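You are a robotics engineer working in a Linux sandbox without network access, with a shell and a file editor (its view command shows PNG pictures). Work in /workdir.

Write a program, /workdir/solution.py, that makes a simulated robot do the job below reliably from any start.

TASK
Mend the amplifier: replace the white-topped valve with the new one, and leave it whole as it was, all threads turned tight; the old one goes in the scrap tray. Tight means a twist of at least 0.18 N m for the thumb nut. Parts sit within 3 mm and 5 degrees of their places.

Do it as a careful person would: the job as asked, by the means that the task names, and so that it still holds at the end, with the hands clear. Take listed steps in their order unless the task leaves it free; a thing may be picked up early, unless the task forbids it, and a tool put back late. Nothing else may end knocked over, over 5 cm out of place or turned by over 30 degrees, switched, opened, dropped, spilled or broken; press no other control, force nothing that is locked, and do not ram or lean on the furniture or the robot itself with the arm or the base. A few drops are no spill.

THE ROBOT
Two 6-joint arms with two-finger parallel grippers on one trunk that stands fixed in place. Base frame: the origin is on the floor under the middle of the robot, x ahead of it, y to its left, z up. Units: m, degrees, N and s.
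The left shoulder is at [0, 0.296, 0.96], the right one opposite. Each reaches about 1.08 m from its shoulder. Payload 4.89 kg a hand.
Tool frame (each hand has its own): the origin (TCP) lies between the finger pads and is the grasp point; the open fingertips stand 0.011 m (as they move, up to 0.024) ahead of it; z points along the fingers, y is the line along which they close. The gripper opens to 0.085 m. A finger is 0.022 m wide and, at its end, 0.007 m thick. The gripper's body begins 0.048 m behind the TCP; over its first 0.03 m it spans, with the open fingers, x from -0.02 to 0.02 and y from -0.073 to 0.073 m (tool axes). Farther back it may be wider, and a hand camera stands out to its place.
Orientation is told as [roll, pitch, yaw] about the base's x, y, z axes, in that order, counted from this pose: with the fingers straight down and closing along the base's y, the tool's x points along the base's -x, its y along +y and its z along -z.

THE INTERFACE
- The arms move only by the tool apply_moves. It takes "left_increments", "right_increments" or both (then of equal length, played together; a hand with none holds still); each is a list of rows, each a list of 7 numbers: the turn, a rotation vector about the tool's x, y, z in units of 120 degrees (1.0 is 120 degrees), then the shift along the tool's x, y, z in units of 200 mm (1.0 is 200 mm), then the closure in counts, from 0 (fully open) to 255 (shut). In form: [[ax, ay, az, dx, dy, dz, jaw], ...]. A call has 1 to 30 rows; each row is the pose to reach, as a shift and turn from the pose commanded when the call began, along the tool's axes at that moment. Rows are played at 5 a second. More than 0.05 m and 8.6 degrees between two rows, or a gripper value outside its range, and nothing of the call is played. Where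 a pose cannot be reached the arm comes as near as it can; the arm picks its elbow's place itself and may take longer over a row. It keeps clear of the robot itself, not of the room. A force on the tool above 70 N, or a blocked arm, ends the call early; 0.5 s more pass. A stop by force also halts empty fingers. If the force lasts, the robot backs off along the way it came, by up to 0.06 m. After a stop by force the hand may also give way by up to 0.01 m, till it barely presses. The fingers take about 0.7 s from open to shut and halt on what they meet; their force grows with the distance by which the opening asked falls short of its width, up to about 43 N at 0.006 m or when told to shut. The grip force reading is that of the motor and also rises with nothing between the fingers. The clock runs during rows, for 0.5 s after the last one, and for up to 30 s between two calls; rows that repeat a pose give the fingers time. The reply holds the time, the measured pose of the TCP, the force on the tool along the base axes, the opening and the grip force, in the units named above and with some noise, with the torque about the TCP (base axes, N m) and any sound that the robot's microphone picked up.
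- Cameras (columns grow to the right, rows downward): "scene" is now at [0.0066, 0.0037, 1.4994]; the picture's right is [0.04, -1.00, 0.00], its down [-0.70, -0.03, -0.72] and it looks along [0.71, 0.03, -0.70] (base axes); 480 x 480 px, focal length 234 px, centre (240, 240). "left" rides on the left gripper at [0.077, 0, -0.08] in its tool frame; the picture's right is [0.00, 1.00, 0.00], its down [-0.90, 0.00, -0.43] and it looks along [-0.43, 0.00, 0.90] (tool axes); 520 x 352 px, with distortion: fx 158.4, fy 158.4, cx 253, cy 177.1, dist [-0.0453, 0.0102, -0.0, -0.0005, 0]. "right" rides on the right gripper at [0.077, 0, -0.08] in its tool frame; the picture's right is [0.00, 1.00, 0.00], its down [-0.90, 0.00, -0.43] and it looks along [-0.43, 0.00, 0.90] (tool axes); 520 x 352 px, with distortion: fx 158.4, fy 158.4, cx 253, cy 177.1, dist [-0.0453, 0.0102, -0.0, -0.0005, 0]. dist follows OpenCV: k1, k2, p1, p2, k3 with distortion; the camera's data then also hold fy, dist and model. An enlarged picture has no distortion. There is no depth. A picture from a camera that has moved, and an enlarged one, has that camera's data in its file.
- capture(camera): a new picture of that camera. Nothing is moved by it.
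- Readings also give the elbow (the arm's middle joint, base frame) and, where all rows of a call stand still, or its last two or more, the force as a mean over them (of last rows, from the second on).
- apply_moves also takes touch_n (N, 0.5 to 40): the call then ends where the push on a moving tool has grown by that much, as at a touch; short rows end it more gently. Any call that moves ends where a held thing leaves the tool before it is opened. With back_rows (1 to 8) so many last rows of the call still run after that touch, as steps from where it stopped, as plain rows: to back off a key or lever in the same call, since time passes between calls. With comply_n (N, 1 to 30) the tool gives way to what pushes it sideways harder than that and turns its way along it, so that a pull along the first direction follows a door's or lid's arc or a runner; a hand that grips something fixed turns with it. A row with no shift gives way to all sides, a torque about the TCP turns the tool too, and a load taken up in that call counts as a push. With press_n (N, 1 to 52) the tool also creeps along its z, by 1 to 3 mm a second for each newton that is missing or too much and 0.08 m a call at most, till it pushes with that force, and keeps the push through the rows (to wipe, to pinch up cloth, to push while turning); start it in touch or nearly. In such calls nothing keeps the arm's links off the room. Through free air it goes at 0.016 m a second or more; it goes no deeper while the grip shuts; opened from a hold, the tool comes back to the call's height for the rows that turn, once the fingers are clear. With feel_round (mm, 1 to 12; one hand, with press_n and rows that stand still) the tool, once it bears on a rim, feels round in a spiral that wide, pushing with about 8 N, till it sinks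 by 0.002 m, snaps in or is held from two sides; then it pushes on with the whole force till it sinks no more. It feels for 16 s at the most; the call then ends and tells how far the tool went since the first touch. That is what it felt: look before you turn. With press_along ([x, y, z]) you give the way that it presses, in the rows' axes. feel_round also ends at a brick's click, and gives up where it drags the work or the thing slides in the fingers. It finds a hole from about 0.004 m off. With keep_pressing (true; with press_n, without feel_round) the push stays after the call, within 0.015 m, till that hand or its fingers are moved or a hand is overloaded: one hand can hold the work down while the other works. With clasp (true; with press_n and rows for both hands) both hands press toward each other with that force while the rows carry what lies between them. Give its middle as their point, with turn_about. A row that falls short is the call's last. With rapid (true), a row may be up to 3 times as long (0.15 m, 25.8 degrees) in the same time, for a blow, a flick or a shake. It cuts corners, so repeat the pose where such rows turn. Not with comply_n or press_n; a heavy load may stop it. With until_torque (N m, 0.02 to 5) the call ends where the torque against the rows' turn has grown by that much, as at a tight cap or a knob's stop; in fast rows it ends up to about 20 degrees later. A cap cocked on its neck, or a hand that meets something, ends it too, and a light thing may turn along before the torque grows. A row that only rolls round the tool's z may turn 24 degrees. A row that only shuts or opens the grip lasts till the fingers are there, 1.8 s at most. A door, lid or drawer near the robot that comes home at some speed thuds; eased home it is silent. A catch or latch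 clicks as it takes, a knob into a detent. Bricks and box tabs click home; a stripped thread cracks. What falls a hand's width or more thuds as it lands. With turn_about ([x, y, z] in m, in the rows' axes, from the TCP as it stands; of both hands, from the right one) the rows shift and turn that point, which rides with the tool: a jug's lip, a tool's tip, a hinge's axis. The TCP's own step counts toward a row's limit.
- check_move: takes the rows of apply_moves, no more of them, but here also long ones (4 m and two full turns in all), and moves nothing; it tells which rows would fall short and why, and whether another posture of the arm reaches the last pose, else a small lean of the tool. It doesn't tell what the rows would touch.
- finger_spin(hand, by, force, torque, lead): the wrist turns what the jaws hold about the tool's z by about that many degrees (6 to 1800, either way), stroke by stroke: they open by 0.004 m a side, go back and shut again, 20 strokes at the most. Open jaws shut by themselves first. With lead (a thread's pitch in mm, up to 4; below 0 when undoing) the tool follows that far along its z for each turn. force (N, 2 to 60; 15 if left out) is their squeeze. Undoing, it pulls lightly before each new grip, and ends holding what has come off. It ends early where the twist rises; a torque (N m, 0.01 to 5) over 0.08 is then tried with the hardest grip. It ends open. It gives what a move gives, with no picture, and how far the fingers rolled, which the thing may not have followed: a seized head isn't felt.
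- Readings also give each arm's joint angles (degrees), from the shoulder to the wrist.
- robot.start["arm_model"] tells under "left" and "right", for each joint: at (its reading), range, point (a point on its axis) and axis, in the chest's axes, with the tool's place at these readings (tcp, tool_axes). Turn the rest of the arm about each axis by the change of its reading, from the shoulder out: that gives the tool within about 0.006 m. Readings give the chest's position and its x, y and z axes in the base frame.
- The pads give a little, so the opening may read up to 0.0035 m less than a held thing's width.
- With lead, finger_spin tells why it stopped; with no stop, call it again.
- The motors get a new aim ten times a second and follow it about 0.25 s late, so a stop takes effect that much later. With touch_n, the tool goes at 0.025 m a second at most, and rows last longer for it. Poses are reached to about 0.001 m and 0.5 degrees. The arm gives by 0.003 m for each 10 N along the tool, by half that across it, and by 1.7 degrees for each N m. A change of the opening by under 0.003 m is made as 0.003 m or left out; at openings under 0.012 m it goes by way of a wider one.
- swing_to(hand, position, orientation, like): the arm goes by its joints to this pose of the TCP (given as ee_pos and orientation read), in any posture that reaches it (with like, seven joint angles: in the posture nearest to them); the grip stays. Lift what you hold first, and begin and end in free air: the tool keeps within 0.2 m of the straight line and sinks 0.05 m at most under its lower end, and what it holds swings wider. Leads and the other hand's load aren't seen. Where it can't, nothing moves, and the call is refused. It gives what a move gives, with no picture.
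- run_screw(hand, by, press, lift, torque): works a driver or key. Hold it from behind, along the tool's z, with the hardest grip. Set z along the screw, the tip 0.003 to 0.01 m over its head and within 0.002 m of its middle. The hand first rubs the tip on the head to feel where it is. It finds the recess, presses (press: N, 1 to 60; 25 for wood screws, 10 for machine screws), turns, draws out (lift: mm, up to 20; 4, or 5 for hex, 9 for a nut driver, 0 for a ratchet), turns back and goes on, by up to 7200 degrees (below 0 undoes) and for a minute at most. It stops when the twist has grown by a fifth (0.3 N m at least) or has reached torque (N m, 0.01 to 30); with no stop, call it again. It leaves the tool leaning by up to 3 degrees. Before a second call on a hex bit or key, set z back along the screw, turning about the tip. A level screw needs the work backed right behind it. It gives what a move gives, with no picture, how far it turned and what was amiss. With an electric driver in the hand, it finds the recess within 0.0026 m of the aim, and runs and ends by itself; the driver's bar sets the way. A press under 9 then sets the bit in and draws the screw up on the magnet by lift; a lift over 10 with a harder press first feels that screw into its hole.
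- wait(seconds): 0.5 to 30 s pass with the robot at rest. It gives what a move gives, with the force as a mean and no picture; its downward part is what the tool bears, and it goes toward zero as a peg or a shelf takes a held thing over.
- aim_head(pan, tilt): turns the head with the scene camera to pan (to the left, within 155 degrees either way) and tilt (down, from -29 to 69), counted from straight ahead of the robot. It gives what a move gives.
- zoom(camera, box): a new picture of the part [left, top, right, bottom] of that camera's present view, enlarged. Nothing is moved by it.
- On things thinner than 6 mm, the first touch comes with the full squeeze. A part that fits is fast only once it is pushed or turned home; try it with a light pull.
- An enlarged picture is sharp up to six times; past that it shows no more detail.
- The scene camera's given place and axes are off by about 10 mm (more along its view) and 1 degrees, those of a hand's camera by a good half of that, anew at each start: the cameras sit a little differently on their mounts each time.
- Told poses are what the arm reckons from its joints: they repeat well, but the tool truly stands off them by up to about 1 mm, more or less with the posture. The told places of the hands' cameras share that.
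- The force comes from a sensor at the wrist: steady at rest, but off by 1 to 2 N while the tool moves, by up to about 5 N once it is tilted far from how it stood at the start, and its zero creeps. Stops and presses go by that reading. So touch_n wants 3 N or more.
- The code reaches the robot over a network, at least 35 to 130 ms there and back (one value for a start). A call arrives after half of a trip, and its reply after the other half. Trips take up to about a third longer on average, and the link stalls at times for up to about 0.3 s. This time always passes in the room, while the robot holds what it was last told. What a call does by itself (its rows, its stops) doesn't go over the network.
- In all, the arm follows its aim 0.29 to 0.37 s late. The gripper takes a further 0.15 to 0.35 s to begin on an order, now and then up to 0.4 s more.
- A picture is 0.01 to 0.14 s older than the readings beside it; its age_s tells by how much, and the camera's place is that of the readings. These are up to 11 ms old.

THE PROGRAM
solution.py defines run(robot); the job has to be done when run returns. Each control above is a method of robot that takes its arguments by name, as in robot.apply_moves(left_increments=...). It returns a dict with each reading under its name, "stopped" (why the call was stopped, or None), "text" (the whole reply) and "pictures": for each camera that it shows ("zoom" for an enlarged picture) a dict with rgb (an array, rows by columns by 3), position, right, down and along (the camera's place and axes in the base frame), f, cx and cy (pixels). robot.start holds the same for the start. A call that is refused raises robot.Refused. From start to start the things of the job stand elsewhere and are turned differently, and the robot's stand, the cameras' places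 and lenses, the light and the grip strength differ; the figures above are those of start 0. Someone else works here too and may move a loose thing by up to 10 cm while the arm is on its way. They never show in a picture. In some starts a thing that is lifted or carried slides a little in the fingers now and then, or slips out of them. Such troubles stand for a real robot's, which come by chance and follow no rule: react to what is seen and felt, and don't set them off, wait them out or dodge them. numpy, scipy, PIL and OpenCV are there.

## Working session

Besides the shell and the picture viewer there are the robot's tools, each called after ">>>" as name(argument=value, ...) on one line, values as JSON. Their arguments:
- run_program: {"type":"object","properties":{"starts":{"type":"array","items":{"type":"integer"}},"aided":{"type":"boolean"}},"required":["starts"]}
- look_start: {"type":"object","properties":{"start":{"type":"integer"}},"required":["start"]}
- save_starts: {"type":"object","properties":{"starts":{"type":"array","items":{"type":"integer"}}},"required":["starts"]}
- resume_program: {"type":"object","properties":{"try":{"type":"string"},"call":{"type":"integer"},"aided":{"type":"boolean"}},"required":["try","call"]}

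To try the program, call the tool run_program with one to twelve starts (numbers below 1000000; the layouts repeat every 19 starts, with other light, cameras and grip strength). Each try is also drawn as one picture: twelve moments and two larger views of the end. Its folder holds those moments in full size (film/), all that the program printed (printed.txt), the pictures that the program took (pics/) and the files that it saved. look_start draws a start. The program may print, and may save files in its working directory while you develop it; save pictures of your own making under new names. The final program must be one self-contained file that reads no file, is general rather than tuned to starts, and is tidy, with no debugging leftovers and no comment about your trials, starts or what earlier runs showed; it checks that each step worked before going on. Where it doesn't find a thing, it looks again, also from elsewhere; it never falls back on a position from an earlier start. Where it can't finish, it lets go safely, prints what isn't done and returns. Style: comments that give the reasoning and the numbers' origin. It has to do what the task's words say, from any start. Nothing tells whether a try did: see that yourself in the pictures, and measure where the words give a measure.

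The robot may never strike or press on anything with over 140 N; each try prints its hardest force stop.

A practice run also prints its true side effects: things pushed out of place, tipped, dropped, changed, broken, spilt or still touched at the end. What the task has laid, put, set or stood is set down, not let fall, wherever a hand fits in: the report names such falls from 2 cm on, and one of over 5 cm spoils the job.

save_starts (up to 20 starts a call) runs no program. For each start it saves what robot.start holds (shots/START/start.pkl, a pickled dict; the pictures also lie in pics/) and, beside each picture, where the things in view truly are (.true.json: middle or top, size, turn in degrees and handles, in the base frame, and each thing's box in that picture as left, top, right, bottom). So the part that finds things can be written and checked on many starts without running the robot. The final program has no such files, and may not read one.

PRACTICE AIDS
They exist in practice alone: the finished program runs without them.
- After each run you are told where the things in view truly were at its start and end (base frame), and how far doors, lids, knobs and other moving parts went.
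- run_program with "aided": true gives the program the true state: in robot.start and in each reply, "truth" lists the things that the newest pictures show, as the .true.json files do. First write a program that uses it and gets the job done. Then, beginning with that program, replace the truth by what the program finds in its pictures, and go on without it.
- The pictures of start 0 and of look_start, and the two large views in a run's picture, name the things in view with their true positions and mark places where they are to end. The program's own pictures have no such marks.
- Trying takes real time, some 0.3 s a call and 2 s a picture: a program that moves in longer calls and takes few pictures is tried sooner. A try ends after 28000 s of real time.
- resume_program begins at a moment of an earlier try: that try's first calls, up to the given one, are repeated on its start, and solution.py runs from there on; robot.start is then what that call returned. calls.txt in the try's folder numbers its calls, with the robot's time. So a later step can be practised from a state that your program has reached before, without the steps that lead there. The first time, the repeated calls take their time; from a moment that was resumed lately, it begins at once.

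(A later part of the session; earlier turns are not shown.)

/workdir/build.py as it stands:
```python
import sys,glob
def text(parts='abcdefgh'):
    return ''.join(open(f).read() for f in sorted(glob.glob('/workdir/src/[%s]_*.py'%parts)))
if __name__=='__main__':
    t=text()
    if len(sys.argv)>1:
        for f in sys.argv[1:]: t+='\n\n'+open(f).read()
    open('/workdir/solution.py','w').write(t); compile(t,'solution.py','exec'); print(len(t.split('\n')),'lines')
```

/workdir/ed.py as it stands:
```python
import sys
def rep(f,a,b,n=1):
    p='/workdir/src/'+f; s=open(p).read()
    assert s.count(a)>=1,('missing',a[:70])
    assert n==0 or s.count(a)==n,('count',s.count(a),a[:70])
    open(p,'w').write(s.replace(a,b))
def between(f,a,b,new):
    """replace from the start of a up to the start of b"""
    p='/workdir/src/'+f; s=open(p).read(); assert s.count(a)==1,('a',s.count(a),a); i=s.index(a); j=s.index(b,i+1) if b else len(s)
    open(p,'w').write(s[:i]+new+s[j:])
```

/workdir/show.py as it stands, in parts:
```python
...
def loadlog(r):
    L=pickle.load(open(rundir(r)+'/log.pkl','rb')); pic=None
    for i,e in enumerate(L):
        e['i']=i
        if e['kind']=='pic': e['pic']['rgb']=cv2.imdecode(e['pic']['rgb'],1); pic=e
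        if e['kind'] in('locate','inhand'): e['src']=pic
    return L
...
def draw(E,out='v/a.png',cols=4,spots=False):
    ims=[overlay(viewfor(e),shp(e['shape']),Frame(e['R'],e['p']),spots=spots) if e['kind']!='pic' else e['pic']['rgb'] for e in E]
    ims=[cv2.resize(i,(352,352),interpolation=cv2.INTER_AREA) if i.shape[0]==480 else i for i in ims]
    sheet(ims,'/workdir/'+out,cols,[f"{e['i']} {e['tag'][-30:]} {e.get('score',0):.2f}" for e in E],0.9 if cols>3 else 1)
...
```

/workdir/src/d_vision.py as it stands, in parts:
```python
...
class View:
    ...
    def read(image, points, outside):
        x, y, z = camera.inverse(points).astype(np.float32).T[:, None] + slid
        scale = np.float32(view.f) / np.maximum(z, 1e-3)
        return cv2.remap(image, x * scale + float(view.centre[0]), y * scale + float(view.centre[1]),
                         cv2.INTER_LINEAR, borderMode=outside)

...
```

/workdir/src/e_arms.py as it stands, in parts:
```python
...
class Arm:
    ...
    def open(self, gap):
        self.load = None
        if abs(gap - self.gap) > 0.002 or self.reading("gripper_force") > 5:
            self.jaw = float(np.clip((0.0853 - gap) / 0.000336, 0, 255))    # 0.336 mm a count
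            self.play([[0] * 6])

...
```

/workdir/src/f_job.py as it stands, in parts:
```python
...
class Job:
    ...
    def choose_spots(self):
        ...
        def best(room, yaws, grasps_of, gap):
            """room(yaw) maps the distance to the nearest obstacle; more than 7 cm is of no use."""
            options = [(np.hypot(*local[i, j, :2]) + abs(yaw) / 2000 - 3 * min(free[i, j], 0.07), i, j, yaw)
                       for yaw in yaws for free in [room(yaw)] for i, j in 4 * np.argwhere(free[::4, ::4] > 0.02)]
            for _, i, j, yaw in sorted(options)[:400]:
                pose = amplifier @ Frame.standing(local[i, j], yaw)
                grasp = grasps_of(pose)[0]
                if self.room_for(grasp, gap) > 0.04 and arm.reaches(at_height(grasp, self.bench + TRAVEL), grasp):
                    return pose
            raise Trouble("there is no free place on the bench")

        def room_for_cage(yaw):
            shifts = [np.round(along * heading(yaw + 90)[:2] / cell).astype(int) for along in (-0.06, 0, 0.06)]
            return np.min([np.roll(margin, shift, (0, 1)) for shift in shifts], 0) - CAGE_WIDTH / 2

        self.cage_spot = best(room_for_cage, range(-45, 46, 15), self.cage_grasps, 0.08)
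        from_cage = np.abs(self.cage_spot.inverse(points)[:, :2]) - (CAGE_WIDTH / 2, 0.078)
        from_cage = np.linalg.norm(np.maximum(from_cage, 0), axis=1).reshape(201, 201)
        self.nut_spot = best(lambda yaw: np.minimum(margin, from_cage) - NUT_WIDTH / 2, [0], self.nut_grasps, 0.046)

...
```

```bash
cd /workdir && cat > p1.py <<'E'
from ed import *
rep('f_job.py',"- 3 * min(free[i, j], 0.07), i, j, yaw)","- 8 * min(free[i, j], 0.06), i, j, yaw)")
rep('f_job.py',"more than 7 cm is of no use","more than 6 cm is of no use")
rep('f_job.py',"range(-45, 46, 15), self.cage_grasps","range(-90, 91, 15), self.cage_grasps")
E
python3 p1.py && python3 build.py dev.py
```

```text
1365 lines
```

>>> run_program(starts=[1,4,12], aided=true)

```text
start 1: the program ran to its end; ended at 204 s after 110 calls; force stops 0; side effects: va failed is still touched; picture: runs/015_start1/film.png
truly, at the start (base frame, m): guitar amplifier middle [0.633, -0.173, 0.926], turned -93.0 degrees; valve cage middle [0.612, -0.172, 0.948], turned -93.0 degrees; brown output valve middle [0.61, -0.214, 0.934], turned -93.0 degrees; new valve middle [0.606, 0.125, 0.904], turned -72.0 degrees; thumb nut middle [0.612, -0.172, 0.998], turned -93.0 degrees; white-topped valve middle [0.614, -0.129, 0.937], turned -93.0 degrees; scrap top [0.623, 0.242, 0.854], turned -84.0 degrees
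truly, at the end (base frame, m): guitar amplifier middle [0.633, -0.173, 0.926], turned -93.0 degrees; valve cage middle [0.597, -0.472, 0.893], turned -93.0 degrees; brown output valve middle [0.61, -0.214, 0.934], turned -93.0 degrees; new valve middle [0.606, 0.125, 0.904], turned -72.0 degrees; thumb nut middle [0.694, -0.497, 0.857], turned 110.0 degrees; white-topped valve middle [0.62, 0.244, 1.012], turned 97.0 degrees; scrap top [0.623, 0.242, 0.854], turned -84.0 degrees; scrap tray middle [0.623, 0.242, 0.865], turned -84.0 degrees; valve holder middle [0.606, 0.125, 0.861], turned -72.0 degrees; fret wire box middle [0.89, 0.23, 0.863], turned -93.0 degrees; offcut dish middle [0.855, 0.02, 0.871], turned -90.0 degrees
truly, parts that move: tuner power key slides from 0 (shut) to 2 (open) mm: -0 at the start, -0 to -0 on the way, -0 at the end; low e string tuning key turns from -3600 (shut) to 1080 (open) degrees: 0 at the start, 0 to 0 on the way, 0 at the end; a string tuning key turns from -3600 (shut) to 1080 (open) degrees: 0 at the start, 0 to 0 on the way, 0 at the end
195.1 scrap_old_valve ['heard: pop']
Stopped, because the left arm does not reach [0.6  0.24 0.92]. Not done: put the white-topped valve in the tray; fit the new valve; put the cage back; put the nut back and tighten it.
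time 204.1

start 4: the program ran to its end; ended at 423 s after 224 calls; force stops 0; side effects: none; picture: runs/015_start4/film.png
truly, at the start (base frame, m): guitar amplifier middle [0.65, 0.373, 0.926], turned -49.0 degrees; valve cage middle [0.634, 0.359, 0.948], turned -49.0 degrees; brown output valve middle [0.663, 0.327, 0.934], turned -49.0 degrees; new valve middle [0.497, 0.485, 0.904], turned -47.0 degrees; thumb nut middle [0.634, 0.359, 0.998], turned -49.0 degrees; white-topped valve middle [0.606, 0.392, 0.937], turned -49.0 degrees; scrap top [0.283, 0.646, 0.854], turned -35.0 degrees; valve holder middle [0.497, 0.485, 0.861], turned -47.0 degrees; scrap tray middle [0.283, 0.646, 0.865], turned -35.0 degrees
truly, at the end (base frame, m): guitar amplifier middle [0.65, 0.373, 0.926], turned -49.0 degrees; valve cage middle [0.635, 0.359, 0.948], turned -49.0 degrees; brown output valve middle [0.663, 0.327, 0.934], turned -49.0 degrees; new valve middle [0.606, 0.391, 0.937], turned -49.0 degrees; thumb nut middle [0.634, 0.359, 0.998], turned 38.0 degrees; white-topped valve middle [0.283, 0.643, 0.87], turned -38.0 degrees; scrap top [0.283, 0.646, 0.854], turned -35.0 degrees; valve holder middle [0.497, 0.485, 0.861], turned -47.0 degrees
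truly, parts that move: a string tuning key turns from -3600 (shut) to 1080 (open) degrees: 0 at the start, 0 to 0 on the way, 0 at the end; d string tuning key turns from -3600 (shut) to 1080 (open) degrees: 0 at the start, 0 to 0 on the way, 0 at the end; tuner power key slides from 0 (shut) to 2 (open) mm: -0 at the start, -0 to -0 on the way, -0 at the end; low e string tuning key turns from -3600 (shut) to 1080 (open) degrees: 0 at the start, 0 to 0 on the way, 0 at the end
195.9 scrap_old_valve ['heard: pop']
238.8 fit_new_valve ['heard: snap']
417.2 put_nut_back/run_nut_down ['fingers rolled: 0.0', 'strokes: 2', 'stopped: the twist at the wrist rose to the torque asked for']
The amplifier is mended.
time 423.1

start 12: the program ran to its end; ended at 229 s after 119 calls; force stops 0; side effects: va failed is still touched; picture: runs/015_start12/film.png
truly, at the start (base frame, m): guitar amplifier middle [0.45, -0.125, 0.926], turned -89.0 degrees; valve cage middle [0.429, -0.125, 0.948], turned -89.0 degrees; brown output valve middle [0.43, -0.168, 0.934], turned -89.0 degrees; new valve middle [0.493, 0.102, 0.904], turned -116.0 degrees; thumb nut middle [0.429, -0.125, 0.998], turned -89.0 degrees; white-topped valve middle [0.428, -0.082, 0.937], turned -89.0 degrees; scrap top [0.5, 0.325, 0.854], turned -98.0 degrees; guitar pick middle [0.659, -0.225, 0.857], turned -70.0 degrees; valve holder middle [0.493, 0.102, 0.861], turned -116.0 degrees; guitar pick middle [0.689, -0.256, 0.857], turned -30.0 degrees; guitar tuner middle [0.7, -0.13, 0.865], turned -90.0 degrees
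truly, at the end (base frame, m): guitar amplifier middle [0.45, -0.125, 0.926], turned -89.0 degrees; valve cage middle [0.436, -0.425, 0.893], turned -89.0 degrees; brown output valve middle [0.43, -0.168, 0.934], turned -89.0 degrees; new valve middle [0.493, 0.102, 0.904], turned -116.0 degrees; thumb nut middle [0.536, -0.422, 0.857], turned 115.0 degrees; white-topped valve middle [0.502, 0.327, 1.014], turned -98.0 degrees; scrap top [0.5, 0.325, 0.854], turned -98.0 degrees; scrap tray middle [0.5, 0.325, 0.865], turned -98.0 degrees; fret wire box middle [0.74, 0.28, 0.863], turned -93.0 degrees; valve holder middle [0.493, 0.102, 0.861], turned -116.0 degrees; d string tuning key middle [0.769, 0.169, 0.872], turned to 0.0 degrees (shut -3600.0, open 1080.0); a string tuning key middle [0.769, 0.129, 0.872], turned to 0.0 degrees (shut -3600.0, open 1080.0); offcut dish middle [0.705, 0.07, 0.871], turned -90.0 degrees; fret file middle [0.968, 0.279, 0.862], turned -81.0 degrees
truly, parts that move: tuner power key slides from 0 (shut) to 2 (open) mm: -0 at the start, -0 to -0 on the way, -0 at the end; a string tuning key turns from -3600 (shut) to 1080 (open) degrees: 0 at the start, 0 to 0 on the way, 0 at the end; d string tuning key turns from -3600 (shut) to 1080 (open) degrees: 0 at the start, 0 to 0 on the way, 0 at the end
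209.4 scrap_old_valve ['heard: pop']
Stopped, because the tray is not to be seen. Not done: put the white-topped valve in the tray; fit the new valve; put the cage back; put the nut back and tighten it.
time 228.2
```

```bash
cd /workdir; python3 show.py 015_start4 all | cut -c1-190 | awk '$1>=80' | grep -v stroke_start | head -150
```

```text
80 138.9 carry_nut_away/set_down l n16 [638.8 203.1 873.9] [-0.2 0.0 40.7] F[-0.2 0.7 0.2] Tz0.01 g23.9/34 {'touch_n': 3.5} STOP 
81 140.2 carry_nut_away/set_down l n1 [638.8 203.1 873.9] [-0.2 0.1 40.7] F[-0.3 0.6 -0.6] Tz0.01 g41.9/0   
82 141.7 carry_nut_away/set_down l n4 [638.6 203.0 933.8] [-0.2 0.0 40.7] F[1.5 0.2 -0.7] Tz0.0 g41.9/0   
83 143.2 pick l n1 [638.4 202.9 934.0] [-0.2 0.0 40.7] F[1.1 0.3 -0.5] Tz0.0 g79.9/0   
84 147.2 pick/approach/travel l n17 [635.6 360.2 1053.9] [0.1 0.2 130.7] F[0.5 0.6 -0.3] Tz0.0 g79.9/0   
86 147.2 take_off_cage/pick/watch/see LOC l r0.015 s=0.80 d[0.0 -0.3 0.2] -0.1 tilt0.0 guitar a err[1.3 -0.1 1.0] -0.2 tt0
87 148.3 pick l n1 [635.1 358.5 1043.9] [0.1 -0.3 131.1] F[0.5 1.0 -0.2] Tz0.02 g79.9/0   
88 151.4 pick l n12 [636.1 359.4 983.8] [-0.2 0.0 130.7] F[0.5 0.0 -0.7] Tz0.02 g79.9/0 {'touch_n': 5}  
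90 151.4 take_off_cage/pick/see LOC l r0.008 s=0.76 d[-0.4 0.4 -0.0] -0.0 tilt0.0 guitar a err[0.9 0.3 1.0] -0.2 tt0
91 152.5 pick l n1 [635.4 358.6 983.7] [-0.3 0.1 130.7] F[0.9 -0.3 -0.7] Tz0.01 g79.9/0   
92 153.9 pick l n1 [635.3 358.6 983.8] [-0.3 0.1 130.7] F[0.5 -0.3 0.0] Tz0.06 g56.0/39   
93 156.6 take_off_cage l n10 [635.0 359.6 1095.0] [-0.3 0.1 130.7] F[-0.2 0.6 -2.1] Tz-0.01 g56.0/39   
94 161.6 take_off_cage l n21 [730.0 251.2 1094.4] [-0.7 0.0 -35.1] F[-0.5 1.0 -1.3] Tz0.02 g56.0/39   
95 165.6 take_off_cage l n17 [806.9 161.8 1093.8] [-0.7 0.3 -168.8] F[0.7 0.9 -2.6] Tz0.0 g56.0/39   
96 167.9 set_down l n8 [805.9 162.9 949.3] [-0.1 0.0 -169.3] F[0.2 0.5 -2.2] Tz0.0 g56.0/39   
97 171.2 set_down l n16 [806.4 162.4 929.3] [-0.1 0.0 -169.3] F[-0.1 1.2 -1.2] Tz0.02 g56.0/39 {'touch_n': 3.5} STOP 
98 172.5 set_down l n1 [806.5 162.4 929.3] [-0.1 0.0 -169.3] F[-0.4 1.0 -0.1] Tz0.01 g79.6/0   
99 174.2 set_down l n5 [806.1 162.8 988.5] [-0.1 0.0 -169.3] F[0.3 0.4 -0.2] Tz0.02 g79.6/0   
100 179.4 rest/travel l n23 [419.0 370.9 1213.3] [-0.1 -0.2 -7.7] F[0.2 0.9 -0.2] Tz0.01 g79.6/0   
101 180.3 rest/travel l n1 [400.5 380.3 1220.6] [0.3 0.2 -0.4] F[0.5 0.2 -0.6] Tz-0.01 g79.6/0   
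102 182.4 overlook/travel l n7 [612.4 339.9 1099.5] [-0.1 0.4 41.1] F[0.2 1.0 0.6] Tz0.0 g79.6/0   
104 182.4 scrap_old_valve/watch/see LOC l r0.008 s=0.60 d[0.6 -0.5 -0.8] 0.1 tilt0.0 guitar a err[1.5 -0.2 0.2] -0.1 tt0
107 182.4 scrap_old_valve/see LOC l r0.008 s=0.64 d[-0.2 0.5 -0.3] -0.0 tilt0.0 guitar a err[1.3 0.3 -0.1] -0.2 tt0
108 184.4 pick l n1 [612.6 340.0 1098.6] [-0.3 0.3 41.0] F[0.6 1.0 -0.7] Tz0.02 g43.6/0   
109 186.9 pick/approach/travel l n9 [570.9 375.0 1012.8] [0.6 -35.1 25.4] F[0.9 0.6 1.0] Tz-0.01 g43.6/0   
111 186.9 scrap_old_valve/pick/watch/see LOC l r0.015 s=0.73 d[0.6 0.8 0.7] 0.1 tilt0.0 white-to err[2.2 0.3 0.8] 0.0 tt0
112 187.9 pick l n1 [577.7 376.6 1004.9] [0.0 -35.2 26.2] F[1.9 0.4 0.8] Tz0.04 g43.6/0   
113 190.6 pick l n10 [603.0 389.8 964.3] [-0.1 -34.7 26.3] F[0.5 0.1 0.5] Tz0.01 g43.6/0 {'touch_n': 5}  
115 190.6 scrap_old_valve/pick/see LOC l r0.008 s=0.71 d[-0.1 -0.2 0.8] -0.1 tilt0.0 white-to err[2.1 0.1 1.6] -0.1 tt0
116 192.9 pick l n1 [602.8 390.1 964.4] [-0.1 -34.8 25.7] F[0.4 0.7 0.6] Tz-0.04 g29.5/42   
117 195.9 scrap_old_valve l n12 [603.2 390.2 998.4] [-0.1 -34.8 25.8] F[0.2 0.4 -0.7] Tz-0.03 g29.2/42   ['heard: pop']
118 202.2 lay_in_tray l n23 [305.5 668.2 1018.5] [-0.2 51.9 54.9] F[-0.7 0.3 -1.9] Tz0.1 g29.2/42   
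120 202.2 scrap_old_valve/lay_in_tray/see LOC l r0.02 s=0.73 d[-8.1 -6.5 0.5] -2.4 tilt0.0 scrap err[0.6 -3.4 -1.5] -2.7 tt0
121 205.1 lay_in_tray l n6 [299.4 663.3 914.2] [0.2 52.1 52.3] F[-0.5 0.3 -1.9] Tz0.09 g29.2/43   
123 205.1 scrap_old_valve/lay_in_tray/see LOC l r0.008 s=0.84 d[-0.7 0.6 -1.5] 2.2 tilt0.0 scrap err[-0.1 -2.8 -3.0] -0.5 tt0
124 210.2 lay_in_tray l n26 [298.9 663.7 877.0] [0.2 52.1 52.2] F[0.0 0.5 -0.2] Tz0.06 g29.2/43 {'touch_n': 3.5} STOP 
125 211.5 lay_in_tray l n1 [298.9 663.7 877.0] [0.2 52.1 52.2] F[-0.3 0.5 -0.9] Tz0.08 g43.9/0   
126 213.2 lay_in_tray l n5 [299.3 663.8 977.0] [0.2 52.0 52.2] F[-0.6 0.5 -2.3] Tz0.1 g43.9/0   
128 213.2 scrap_old_valve/lay_in_tray/see LOC l r0.008 s=0.62 d[-0.1 2.7 0.9] 0.8 tilt0.0 scrap err[-0.2 -0.0 -2.1] 0.4 tt0
129 214.7 pick l n1 [299.4 663.7 976.9] [0.2 52.1 52.2] F[-0.6 0.5 -2.4] Tz0.1 g50.0/0   
130 219.4 pick/approach/travel l n20 [465.1 468.9 981.0] [-0.1 -35.1 27.8] F[1.2 0.9 0.7] Tz-0.02 g50.0/0   
132 219.4 fit_new_valve/pick/watch/see LOC l r0.015 s=0.72 d[-2.5 -1.3 0.4] 0.2 tilt0.0 new valv err[1.3 0.7 -7.2] -0.3 tt0
133 220.4 pick l n1 [468.2 470.2 971.9] [-0.1 -35.1 27.8] F[0.7 0.4 0.0] Tz0.0 g50.0/0   
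134 223.1 pick l n10 [492.7 482.3 930.2] [-0.1 -35.1 27.8] F[0.3 0.7 0.3] Tz-0.03 g50.0/0 {'touch_n': 5}  
136 223.1 fit_new_valve/pick/see LOC l r0.008 s=0.73 d[-0.3 -0.4 0.7] 0.3 tilt0.0 new valv err[1.1 0.4 -6.5] -0.0 tt0
137 224.2 pick l n1 [493.7 483.1 931.2] [-0.2 -34.6 27.9] F[1.4 1.2 0.5] Tz-0.03 g50.0/0   
138 226.1 pick l n1 [493.7 483.2 931.3] [-0.3 -34.6 27.9] F[1.6 1.0 0.8] Tz-0.01 g29.2/43   
139 228.0 fit_new_valve l n6 [493.5 483.2 956.1] [-0.3 -34.5 27.9] F[0.6 0.6 -0.4] Tz-0.02 g29.2/43   
140 230.8 fit_new_valve l n11 [602.6 389.8 998.3] [0.3 -34.6 25.6] F[0.9 0.7 -0.1] Tz-0.02 g29.2/43   
142 230.8 fit_new_valve INH l r s=0.78 d[0.7 -0.7 -0.5] -0.3 tilt1.4 new valv err[0.4 0.7 1.0] -0.3 tt1
144 230.8 fit_new_valve/see LOC l r0.008 s=0.66 d[0.2 0.1 1.2] 0.0 tilt0.0 guitar a err[1.6 0.4 1.1] -0.1 tt0
145 232.6 fit_new_valve l n3 [601.4 390.1 986.2] [-0.5 -35.7 26.0] F[1.2 0.6 -0.3] Tz0.01 g29.2/44   
147 232.6 fit_new_valve INH l r s=0.80 d[-0.2 0.0 0.2] 0.1 tilt0.1 new valv err[1.6 -0.2 1.2] -0.3 tt1
149 232.6 fit_new_valve/see LOC l r0.008 s=0.66 d[-0.1 -0.2 0.3] -0.0 tilt0.0 guitar a err[1.5 0.2 1.4] -0.1 tt0
150 233.9 fit_new_valve l n1 [601.5 390.3 981.7] [-0.3 -36.2 26.4] F[0.9 0.9 -0.7] Tz-0.04 g29.2/43   
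151 235.3 fit_new_valve l n11 [601.0 390.2 977.3] [-0.3 -36.1 26.4] F[1.1 0.7 -0.6] Tz0.0 g29.2/43 {'touch_n': 3.5} STOP 
152 238.8 fit_new_valve l n14 [600.8 389.9 964.1] [-0.3 -36.7 26.5] F[-0.2 1.7 24.0] Tz-0.01 g29.2/43 {'press_n': 24}  ['heard: snap']
154 238.8 fit_new_valve INH l r s=0.68 d[-1.8 -0.7 0.2] -0.5 tilt1.4 new valv err[0.2 0.8 1.4] -0.1 tt1
155 239.9 fit_new_valve l n1 [600.9 390.0 964.1] [-0.3 -36.6 26.4] F[0.4 1.5 15.1] Tz0.01 g29.2/42   
156 241.8 fit_new_valve l n1 [600.9 390.0 964.1] [-0.2 -36.5 26.4] F[1.0 0.8 0.4] Tz-0.01 g43.9/0   
157 243.4 fit_new_valve l n5 [564.2 372.0 1012.9] [-0.4 -36.1 26.5] F[1.2 0.0 -0.1] Tz0.04 g43.9/0   
159 243.4 fit_new_valve/see LOC l r0.008 s=0.69 d[-0.5 0.0 -0.2] -0.0 tilt0.0 guitar a err[1.0 0.2 1.2] -0.1 tt0
160 246.4 rest/travel l n10 [399.0 380.9 1220.4] [-0.2 -0.2 -0.1] F[0.4 0.8 -0.8] Tz-0.02 g43.9/0   
161 247.8 seat_cage/pick l n1 [399.4 380.9 1220.5] [-0.1 -0.2 -0.2] F[0.4 0.4 -0.7] Tz0.0 g79.9/0   
162 252.7 seat_cage/pick/approach/travel l n21 [787.0 172.2 1065.6] [0.0 -0.3 -161.4] F[-0.2 0.9 -0.4] Tz0.01 g79.9/0   
163 254.0 seat_cage/pick/approach/travel l n3 [805.1 162.6 997.6] [0.0 0.1 -169.5] F[0.5 -0.3 0.4] Tz0.01 g79.9/0   
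165 254.0 put_cage_back/seat_cage/pick/watch/see LOC l r0.015 s=0.42 d[0.8 -0.5 1.4] 0.1 tilt0.0 valve ca err[1.2 -0.1 0.8] -0.1 tt0
166 255.1 seat_cage/pick l n1 [806.9 162.5 989.3] [0.0 0.1 -168.9] F[0.7 0.3 0.2] Tz0.02 g79.9/0   
167 258.4 seat_cage/pick l n13 [806.0 161.2 928.6] [0.0 0.1 -168.9] F[0.2 0.1 0.5] Tz0.01 g79.9/0 {'touch_n': 5}  
169 258.4 put_cage_back/seat_cage/pick/see LOC l r0.008 s=0.41 d[-0.7 0.1 0.2] -0.1 tilt0.0 valve ca err[0.5 -0.1 1.0] -0.2 tt0
170 259.5 seat_cage/pick l n1 [805.4 162.1 928.8] [0.0 0.1 -169.5] F[0.3 0.2 0.0] Tz0.02 g79.9/0   
171 260.9 seat_cage/pick l n1 [805.3 162.0 928.9] [0.0 0.1 -169.5] F[-0.2 0.3 0.1] Tz0.03 g56.0/39   
172 267.6 seat_cage/travel l n30 [712.4 271.2 1095.8] [0.0 0.4 -3.8] F[1.3 0.4 -2.5] Tz0.01 g56.0/39   
173 271.7 seat_cage/travel l n17 [634.2 359.7 1096.0] [-0.2 0.1 130.8] F[0.8 0.3 -2.8] Tz0.01 g56.0/38   
175 271.7 put_cage_back/seat_cage INH l r s=0.17 d[0.0 0.0 0.0] 0.0 tilt0.2 valve ca err[0.4 -0.3 1.1] 0.1 tt0
177 271.7 put_cage_back/seat_cage/see LOC l r0.008 s=0.74 d[1.2 -2.8 -0.1] 0.8 tilt0.0 guitar a err[2.1 -2.6 1.1] 0.7 tt0
178 273.0 seat_cage l n1 [636.3 355.8 1092.8] [0.3 0.1 131.2] F[0.3 0.6 -1.9] Tz0.01 g56.0/38 {'touch_n': 5}  
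180 273.0 put_cage_back/seat_cage INH l r s=0.23 d[0.0 0.0 0.0] 0.0 tilt0.3 valve ca err[0.0 0.3 0.9] -0.5 tt0
182 273.0 put_cage_back/seat_cage/see LOC l r0.008 s=0.69 d[0.3 2.3 -0.3] -0.9 tilt0.0 guitar a err[2.4 -0.3 0.8] -0.3 tt0
183 277.8 seat_cage l n19 [636.6 359.8 1001.2] [-0.1 0.0 130.7] F[0.8 0.7 -2.1] Tz0.01 g56.0/38 {'touch_n': 5}  
184 278.7 seat_cage l n1 [637.6 359.0 1001.5] [-0.1 0.0 130.2] F[0.1 0.5 -2.1] Tz-0.01 g56.0/38   
185 280.4 seat_cage l n13 [637.3 359.1 997.0] [-0.1 0.0 130.2] F[0.4 0.8 -1.8] Tz0.01 g56.0/38 {'touch_n': 3.5} STOP 
186 283.0 seat_cage l n10 [637.5 359.2 996.8] [-0.3 0.1 130.2] F[-1.0 0.9 6.4] Tz0.02 g56.0/39 {'press_n': 8}  
187 283.9 seat_cage l n1 [637.4 359.2 996.8] [-0.1 0.0 130.2] F[0.2 0.9 2.9] Tz0.0 g56.0/38   
188 285.6 seat_cage l n1 [637.4 359.2 996.9] [-0.1 0.0 130.2] F[0.7 1.2 0.4] Tz0.02 g79.6/0   
189 287.3 seat_cage l n5 [637.0 359.3 1065.8] [-0.1 0.0 130.2] F[-0.1 0.9 -0.7] Tz0.02 g79.6/0   
191 287.3 put_cage_back/seat_cage/see LOC l r0.008 s=0.81 d[-0.7 0.1 -0.0] 0.1 tilt0.0 guitar a err[1.7 -0.2 0.7] -0.2 tt0
192 288.8 start_nut/pick l n1 [637.0 359.3 1066.0] [-0.1 0.0 130.2] F[-0.4 0.7 -0.8] Tz0.01 g45.5/0   
193 292.7 start_nut/pick/approach/travel l n16 [639.1 202.6 936.7] [-0.2 -0.1 40.8] F[0.0 0.5 -0.4] Tz0.0 g45.5/0   
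195 292.7 put_nut_back/start_nut/pick/watch/see LOC l r0.015 s=0.70 d[1.6 -0.1 0.9] -3.0 tilt0.0 thumb nu err[1.5 -0.1 0.4] 109.7 tt0
196 293.7 start_nut/pick l n1 [639.7 203.3 926.8] [-0.2 -0.1 40.8] F[0.2 0.3 0.1] Tz0.03 g45.5/0   
197 296.4 start_nut/pick l n10 [640.3 202.7 877.0] [-0.1 0.4 40.8] F[0.1 0.5 -0.7] Tz0.02 g45.5/0 {'touch_n': 5}  
199 296.4 put_nut_back/start_nut/pick/see LOC l r0.008 s=0.00 d[0.0 0.0 0.0] 0.0 tilt0.0 thumb nu err[41.5 -63.1 0.4] 113.7 tt0
200 298.0 start_nut/pick l n4 [640.9 202.2 936.9] [0.3 0.3 40.8] F[0.3 0.2 -0.7] Tz-0.01 g45.5/0   
201 298.9 start_nut/pick/approach l n1 [640.3 202.9 937.1] [-0.2 -0.2 40.8] F[0.0 0.7 -1.4] Tz-0.02 g45.5/0   
203 298.9 put_nut_back/start_nut/pick/watch/see LOC l r0.015 s=0.03 d[-10.0 -7.0 0.0] 0.0 tilt0.0 thumb nu err[31.5 -70.1 0.4] 113.7 tt0
204 301.0 /pick/watch/find_again/overlook/travel l n6 [617.6 185.3 1099.6] [-0.1 -0.1 37.6] F[0.1 0.7 -0.8] Tz0.0 g45.5/0   
206 301.0 put_nut_back/start_nut/pick/watch/find_again/see LOC l r0.13 s=0.77 d[-41.1 63.4 -0.4] -11.7 tilt0.0 thumb nu err[0.4 0.3 -0.0] 102.0 tt0
207 303.5 start_nut/pick/approach/travel l n7 [598.2 265.9 937.3] [0.4 0.2 40.7] F[0.0 0.8 -0.5] Tz0.0 g45.5/0   
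209 303.5 put_nut_back/start_nut/pick/watch/see LOC l r0.015 s=0.77 d[0.5 0.5 0.2] 3.0 tilt0.0 thumb nu err[0.9 0.8 0.2] 105.0 tt0
210 304.5 start_nut/pick l n1 [599.7 267.2 926.6] [-0.1 0.2 40.7] F[0.0 1.0 -0.1] Tz0.01 g45.5/0   
211 307.2 start_nut/pick l n10 [600.2 266.2 876.9] [-0.1 -0.3 40.7] F[0.4 0.5 0.2] Tz0.02 g45.5/0 {'touch_n': 5}  
213 307.2 put_nut_back/start_nut/pick/see LOC l r0.008 s=0.74 d[0.1 -0.4 0.5] 6.0 tilt0.0 thumb nu err[1.0 0.4 0.7] 111.0 tt0
214 309.5 start_nut/pick l n1 [600.1 266.4 877.0] [-0.1 -0.3 40.7] F[0.2 0.2 -0.2] Tz0.02 g23.9/34   
215 312.9 start_nut/travel l n14 [635.6 359.1 1049.3] [-0.2 -0.2 41.0] F[-0.2 0.7 -0.4] Tz0.02 g23.9/34   
217 312.9 put_nut_back/start_nut/see LOC l r0.008 s=0.78 d[0.5 -0.1 0.1] -0.1 tilt0.0 guitar a err[2.2 -0.3 0.8] -0.3 tt0
218 315.0 start_nut l n6 [635.8 359.4 1049.0] [0.0 0.2 162.1] F[0.1 0.2 -1.2] Tz0.02 g23.9/35   
220 315.0 put_nut_back/start_nut INH l r s=0.06 d[0.0 0.0 0.0] 0.0 tilt0.5 thumb nu err[-0.9 1.2 1.7] 106.5 tt1
221 316.8 start_nut l n4 [636.6 359.0 1033.2] [0.1 -0.3 162.5] F[-0.2 -0.1 -0.6] Tz0.01 g23.9/34   
222 318.3 start_nut l n8 [636.6 358.6 1029.0] [0.1 -0.5 162.5] F[0.3 0.8 0.7] Tz0.02 g23.9/34 {'touch_n': 3.5} STOP 
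223 322.1 start_nut l n14 [633.7 358.7 1023.7] [-0.5 -0.6 -147.7] F[-9.8 3.0 5.9] Tz0.05 g23.9/34 {'press_n': 4, 'until_torque': 0.2}  
224 323.3 start_nut/is_threaded l n6 [633.8 358.7 1023.7] [-0.5 -0.7 -148.0] F[-4.7 1.6 1.0] Tz0.04 g23.9/34 {'touch_n': 4} STOP 
228 331.2 run_nut_down l n1 [636.6 358.9 1019.9] [-0.2 0.2 163.0] F[2.4 2.5 -0.3] Tz-0.01 g23.9/33   
229 334.7 run_nut_down l n14 [636.5 360.9 1019.1] [-0.3 0.4 -147.2] F[1.9 7.2 -0.3] Tz0.02 g23.9/34 {'until_torque': 0.2}  
233 342.2 run_nut_down l n1 [636.1 359.3 1018.2] [0.0 0.3 162.6] F[0.3 0.8 -0.3] Tz0.0 g23.9/34   
234 345.6 run_nut_down l n14 [636.1 360.8 1017.3] [-0.2 0.1 -147.5] F[-1.7 5.0 -0.5] Tz0.04 g23.9/34 {'until_torque': 0.2}  
237 352.3 run_nut_down l n1 [636.3 359.1 1017.5] [0.0 -0.1 162.7] F[0.1 0.7 -0.1] Tz0.0 g23.9/34   
238 355.8 run_nut_down l n14 [636.1 360.9 1016.4] [-0.2 0.2 -147.2] F[-2.1 5.5 -0.3] Tz0.02 g23.9/33 {'until_torque': 0.2}  
242 363.7 run_nut_down l n1 [636.5 359.1 1017.4] [0.0 0.1 162.5] F[-0.2 0.5 -0.6] Tz0.04 g23.9/41   
243 367.2 run_nut_down l n14 [636.4 360.9 1016.4] [-0.3 0.3 -147.5] F[0.3 4.6 -0.6] Tz0.03 g23.9/41 {'until_torque': 0.2}  
247 374.9 run_nut_down l n1 [636.3 359.0 1016.9] [0.3 -0.3 162.2] F[-0.1 -0.4 -0.4] Tz0.01 g24.5/33   
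248 378.3 run_nut_down l n14 [636.2 360.5 1016.0] [-0.4 0.1 -147.9] F[-1.0 5.1 -0.9] Tz0.02 g23.9/33 {'until_torque': 0.2}  
252 385.9 run_nut_down l n1 [636.6 359.0 1017.1] [0.0 0.0 162.7] F[0.3 0.9 0.1] Tz0.01 g23.9/34   
253 389.4 run_nut_down l n14 [636.2 360.5 1015.9] [-0.4 0.1 -147.2] F[-1.8 4.3 -0.4] Tz0.03 g23.9/34 {'until_torque': 0.2}  
257 397.5 run_nut_down l n1 [636.4 359.1 1016.9] [0.0 0.1 162.4] F[0.3 0.8 -0.4] Tz-0.03 g23.9/38   
258 400.5 run_nut_down l n14 [634.1 361.1 1016.1] [-0.3 0.6 -64.8] F[0.9 -1.2 -0.3] Tz-0.29 g23.9/38 {'until_torque': 0.2} STOP 
262 417.2 run_nut_down l nfinger_spin [634.8 360.0 1017.3] [0.0 -0.2 62.6] F[0.7 1.4 -1.1] Tz0.0 g37.3/0 {'hand': 'left', 'by': 240, 'torque': 0.3, 'lead': 1.0} STOP 
263 418.5 run_nut_down l n1 [634.8 360.0 1017.3] [0.0 -0.2 62.6] F[0.6 1.3 -1.2] Tz0.01 g46.1/0   
264 420.4 run_nut_down l n6 [634.6 359.9 1067.7] [-0.1 -0.2 62.6] F[0.1 0.0 0.0] Tz0.02 g46.1/0   
266 420.4 put_nut_back/run_nut_down/see LOC l r0.008 s=0.72 d[-0.2 -0.1 0.0] 0.0 tilt0.0 guitar a err[1.9 -0.4 0.8] -0.3 tt0
267 423.1 run_nut_down/rest/travel l n8 [399.7 380.6 1220.2] [-0.1 0.1 -0.2] F[0.4 0.5 -0.4] Tz0.03 g46.1/0   
```

```bash
cd /workdir && python3 show.py 015_start1 all | cut -c1-190 | tail -5; python3 show.py 015_start12 all | cut -c1-190 | tail -16 | head -8; cat > t1.py <<'E'
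exec(open('show.py').read().split("if __name__")[0])
L=loadlog('015_start4'); M=loadlog('015_start12')
E=[L[i] for i in (165,169,175,177,180,220)]+[e for e in M if e['kind']=='locate' and 'lay_in' in e['tag']][:2]+[[e for e in loadlog('015_start1') if e['kind']=='locate'][-1]]
draw(E,cols=3,spots=True)
E
python3 t1.py
```

```text
125 192.1 pick l n1 [608.1 -126.5 963.8] [-0.5 -35.0 -17.2] F[-0.6 -0.1 3.6] Tz0.02 g29.1/29   
126 195.1 scrap_old_valve l n12 [608.6 -126.3 997.4] [-0.5 -35.0 -17.2] F[-0.7 0.1 0.9] Tz0.0 g29.1/29   ['heard: pop']
127 201.9 lay_in_tray l n30 [595.7 185.5 1036.5] [-0.2 36.8 -127.5] F[0.8 1.4 -1.2] Tz-0.01 g29.1/29   
128 204.1 lay_in_tray l n8 [593.8 240.5 1019.6] [0.0 52.2 -173.4] F[-1.8 1.0 -0.2] Tz-0.11 g29.1/29   
130 204.1 scrap_old_valve/lay_in_tray/see LOC l r0.02 s=0.91 d[5.8 1.5 -0.2] -0.7 tilt0.0 scrap err[1.9 2.5 0.6] -0.1 tt0
123 203.4 scrap_old_valve/pick/see LOC l r0.008 s=0.69 d[0.2 -0.2 -0.1] 0.1 tilt0.0 white-to err[-0.0 -1.4 -0.7] 0.3 tt0
124 204.6 pick l n1 [422.8 -81.2 962.6] [0.2 -35.2 -13.9] F[-1.4 2.1 0.4] Tz-0.17 g44.5/0   
125 206.2 pick l n1 [422.9 -81.0 962.8] [0.1 -34.8 -13.5] F[-1.6 3.6 0.8] Tz-0.1 g29.1/29   
126 209.4 scrap_old_valve l n12 [422.5 -82.1 996.8] [-0.4 -34.8 -13.3] F[-1.0 2.3 -0.3] Tz-0.2 g29.1/29   ['heard: pop']
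127 214.5 lay_in_tray l n21 [527.6 322.2 1021.3] [-0.1 51.8 -8.4] F[1.6 -4.5 -2.2] Tz-0.47 g29.1/30   
129 214.5 scrap_old_valve/lay_in_tray/see LOC l r0.02 s=0.00 d[0.0 0.0 0.0] 0.0 tilt0.0 scrap err[1.6 1.0 0.1] -0.5 tt0
131 214.5 scrap_old_valve/lay_in_tray/see LOC l r0.13 s=0.30 d[-73.5 18.7 0.2] -13.4 tilt0.0 scrap err[-71.9 19.7 0.4] -13.9 tt0
132 219.1 lay_in_tray l n16 [527.1 322.8 1019.6] [0.5 52.0 -8.2] F[2.1 -4.5 -2.2] Tz-0.44 g29.1/30   
```

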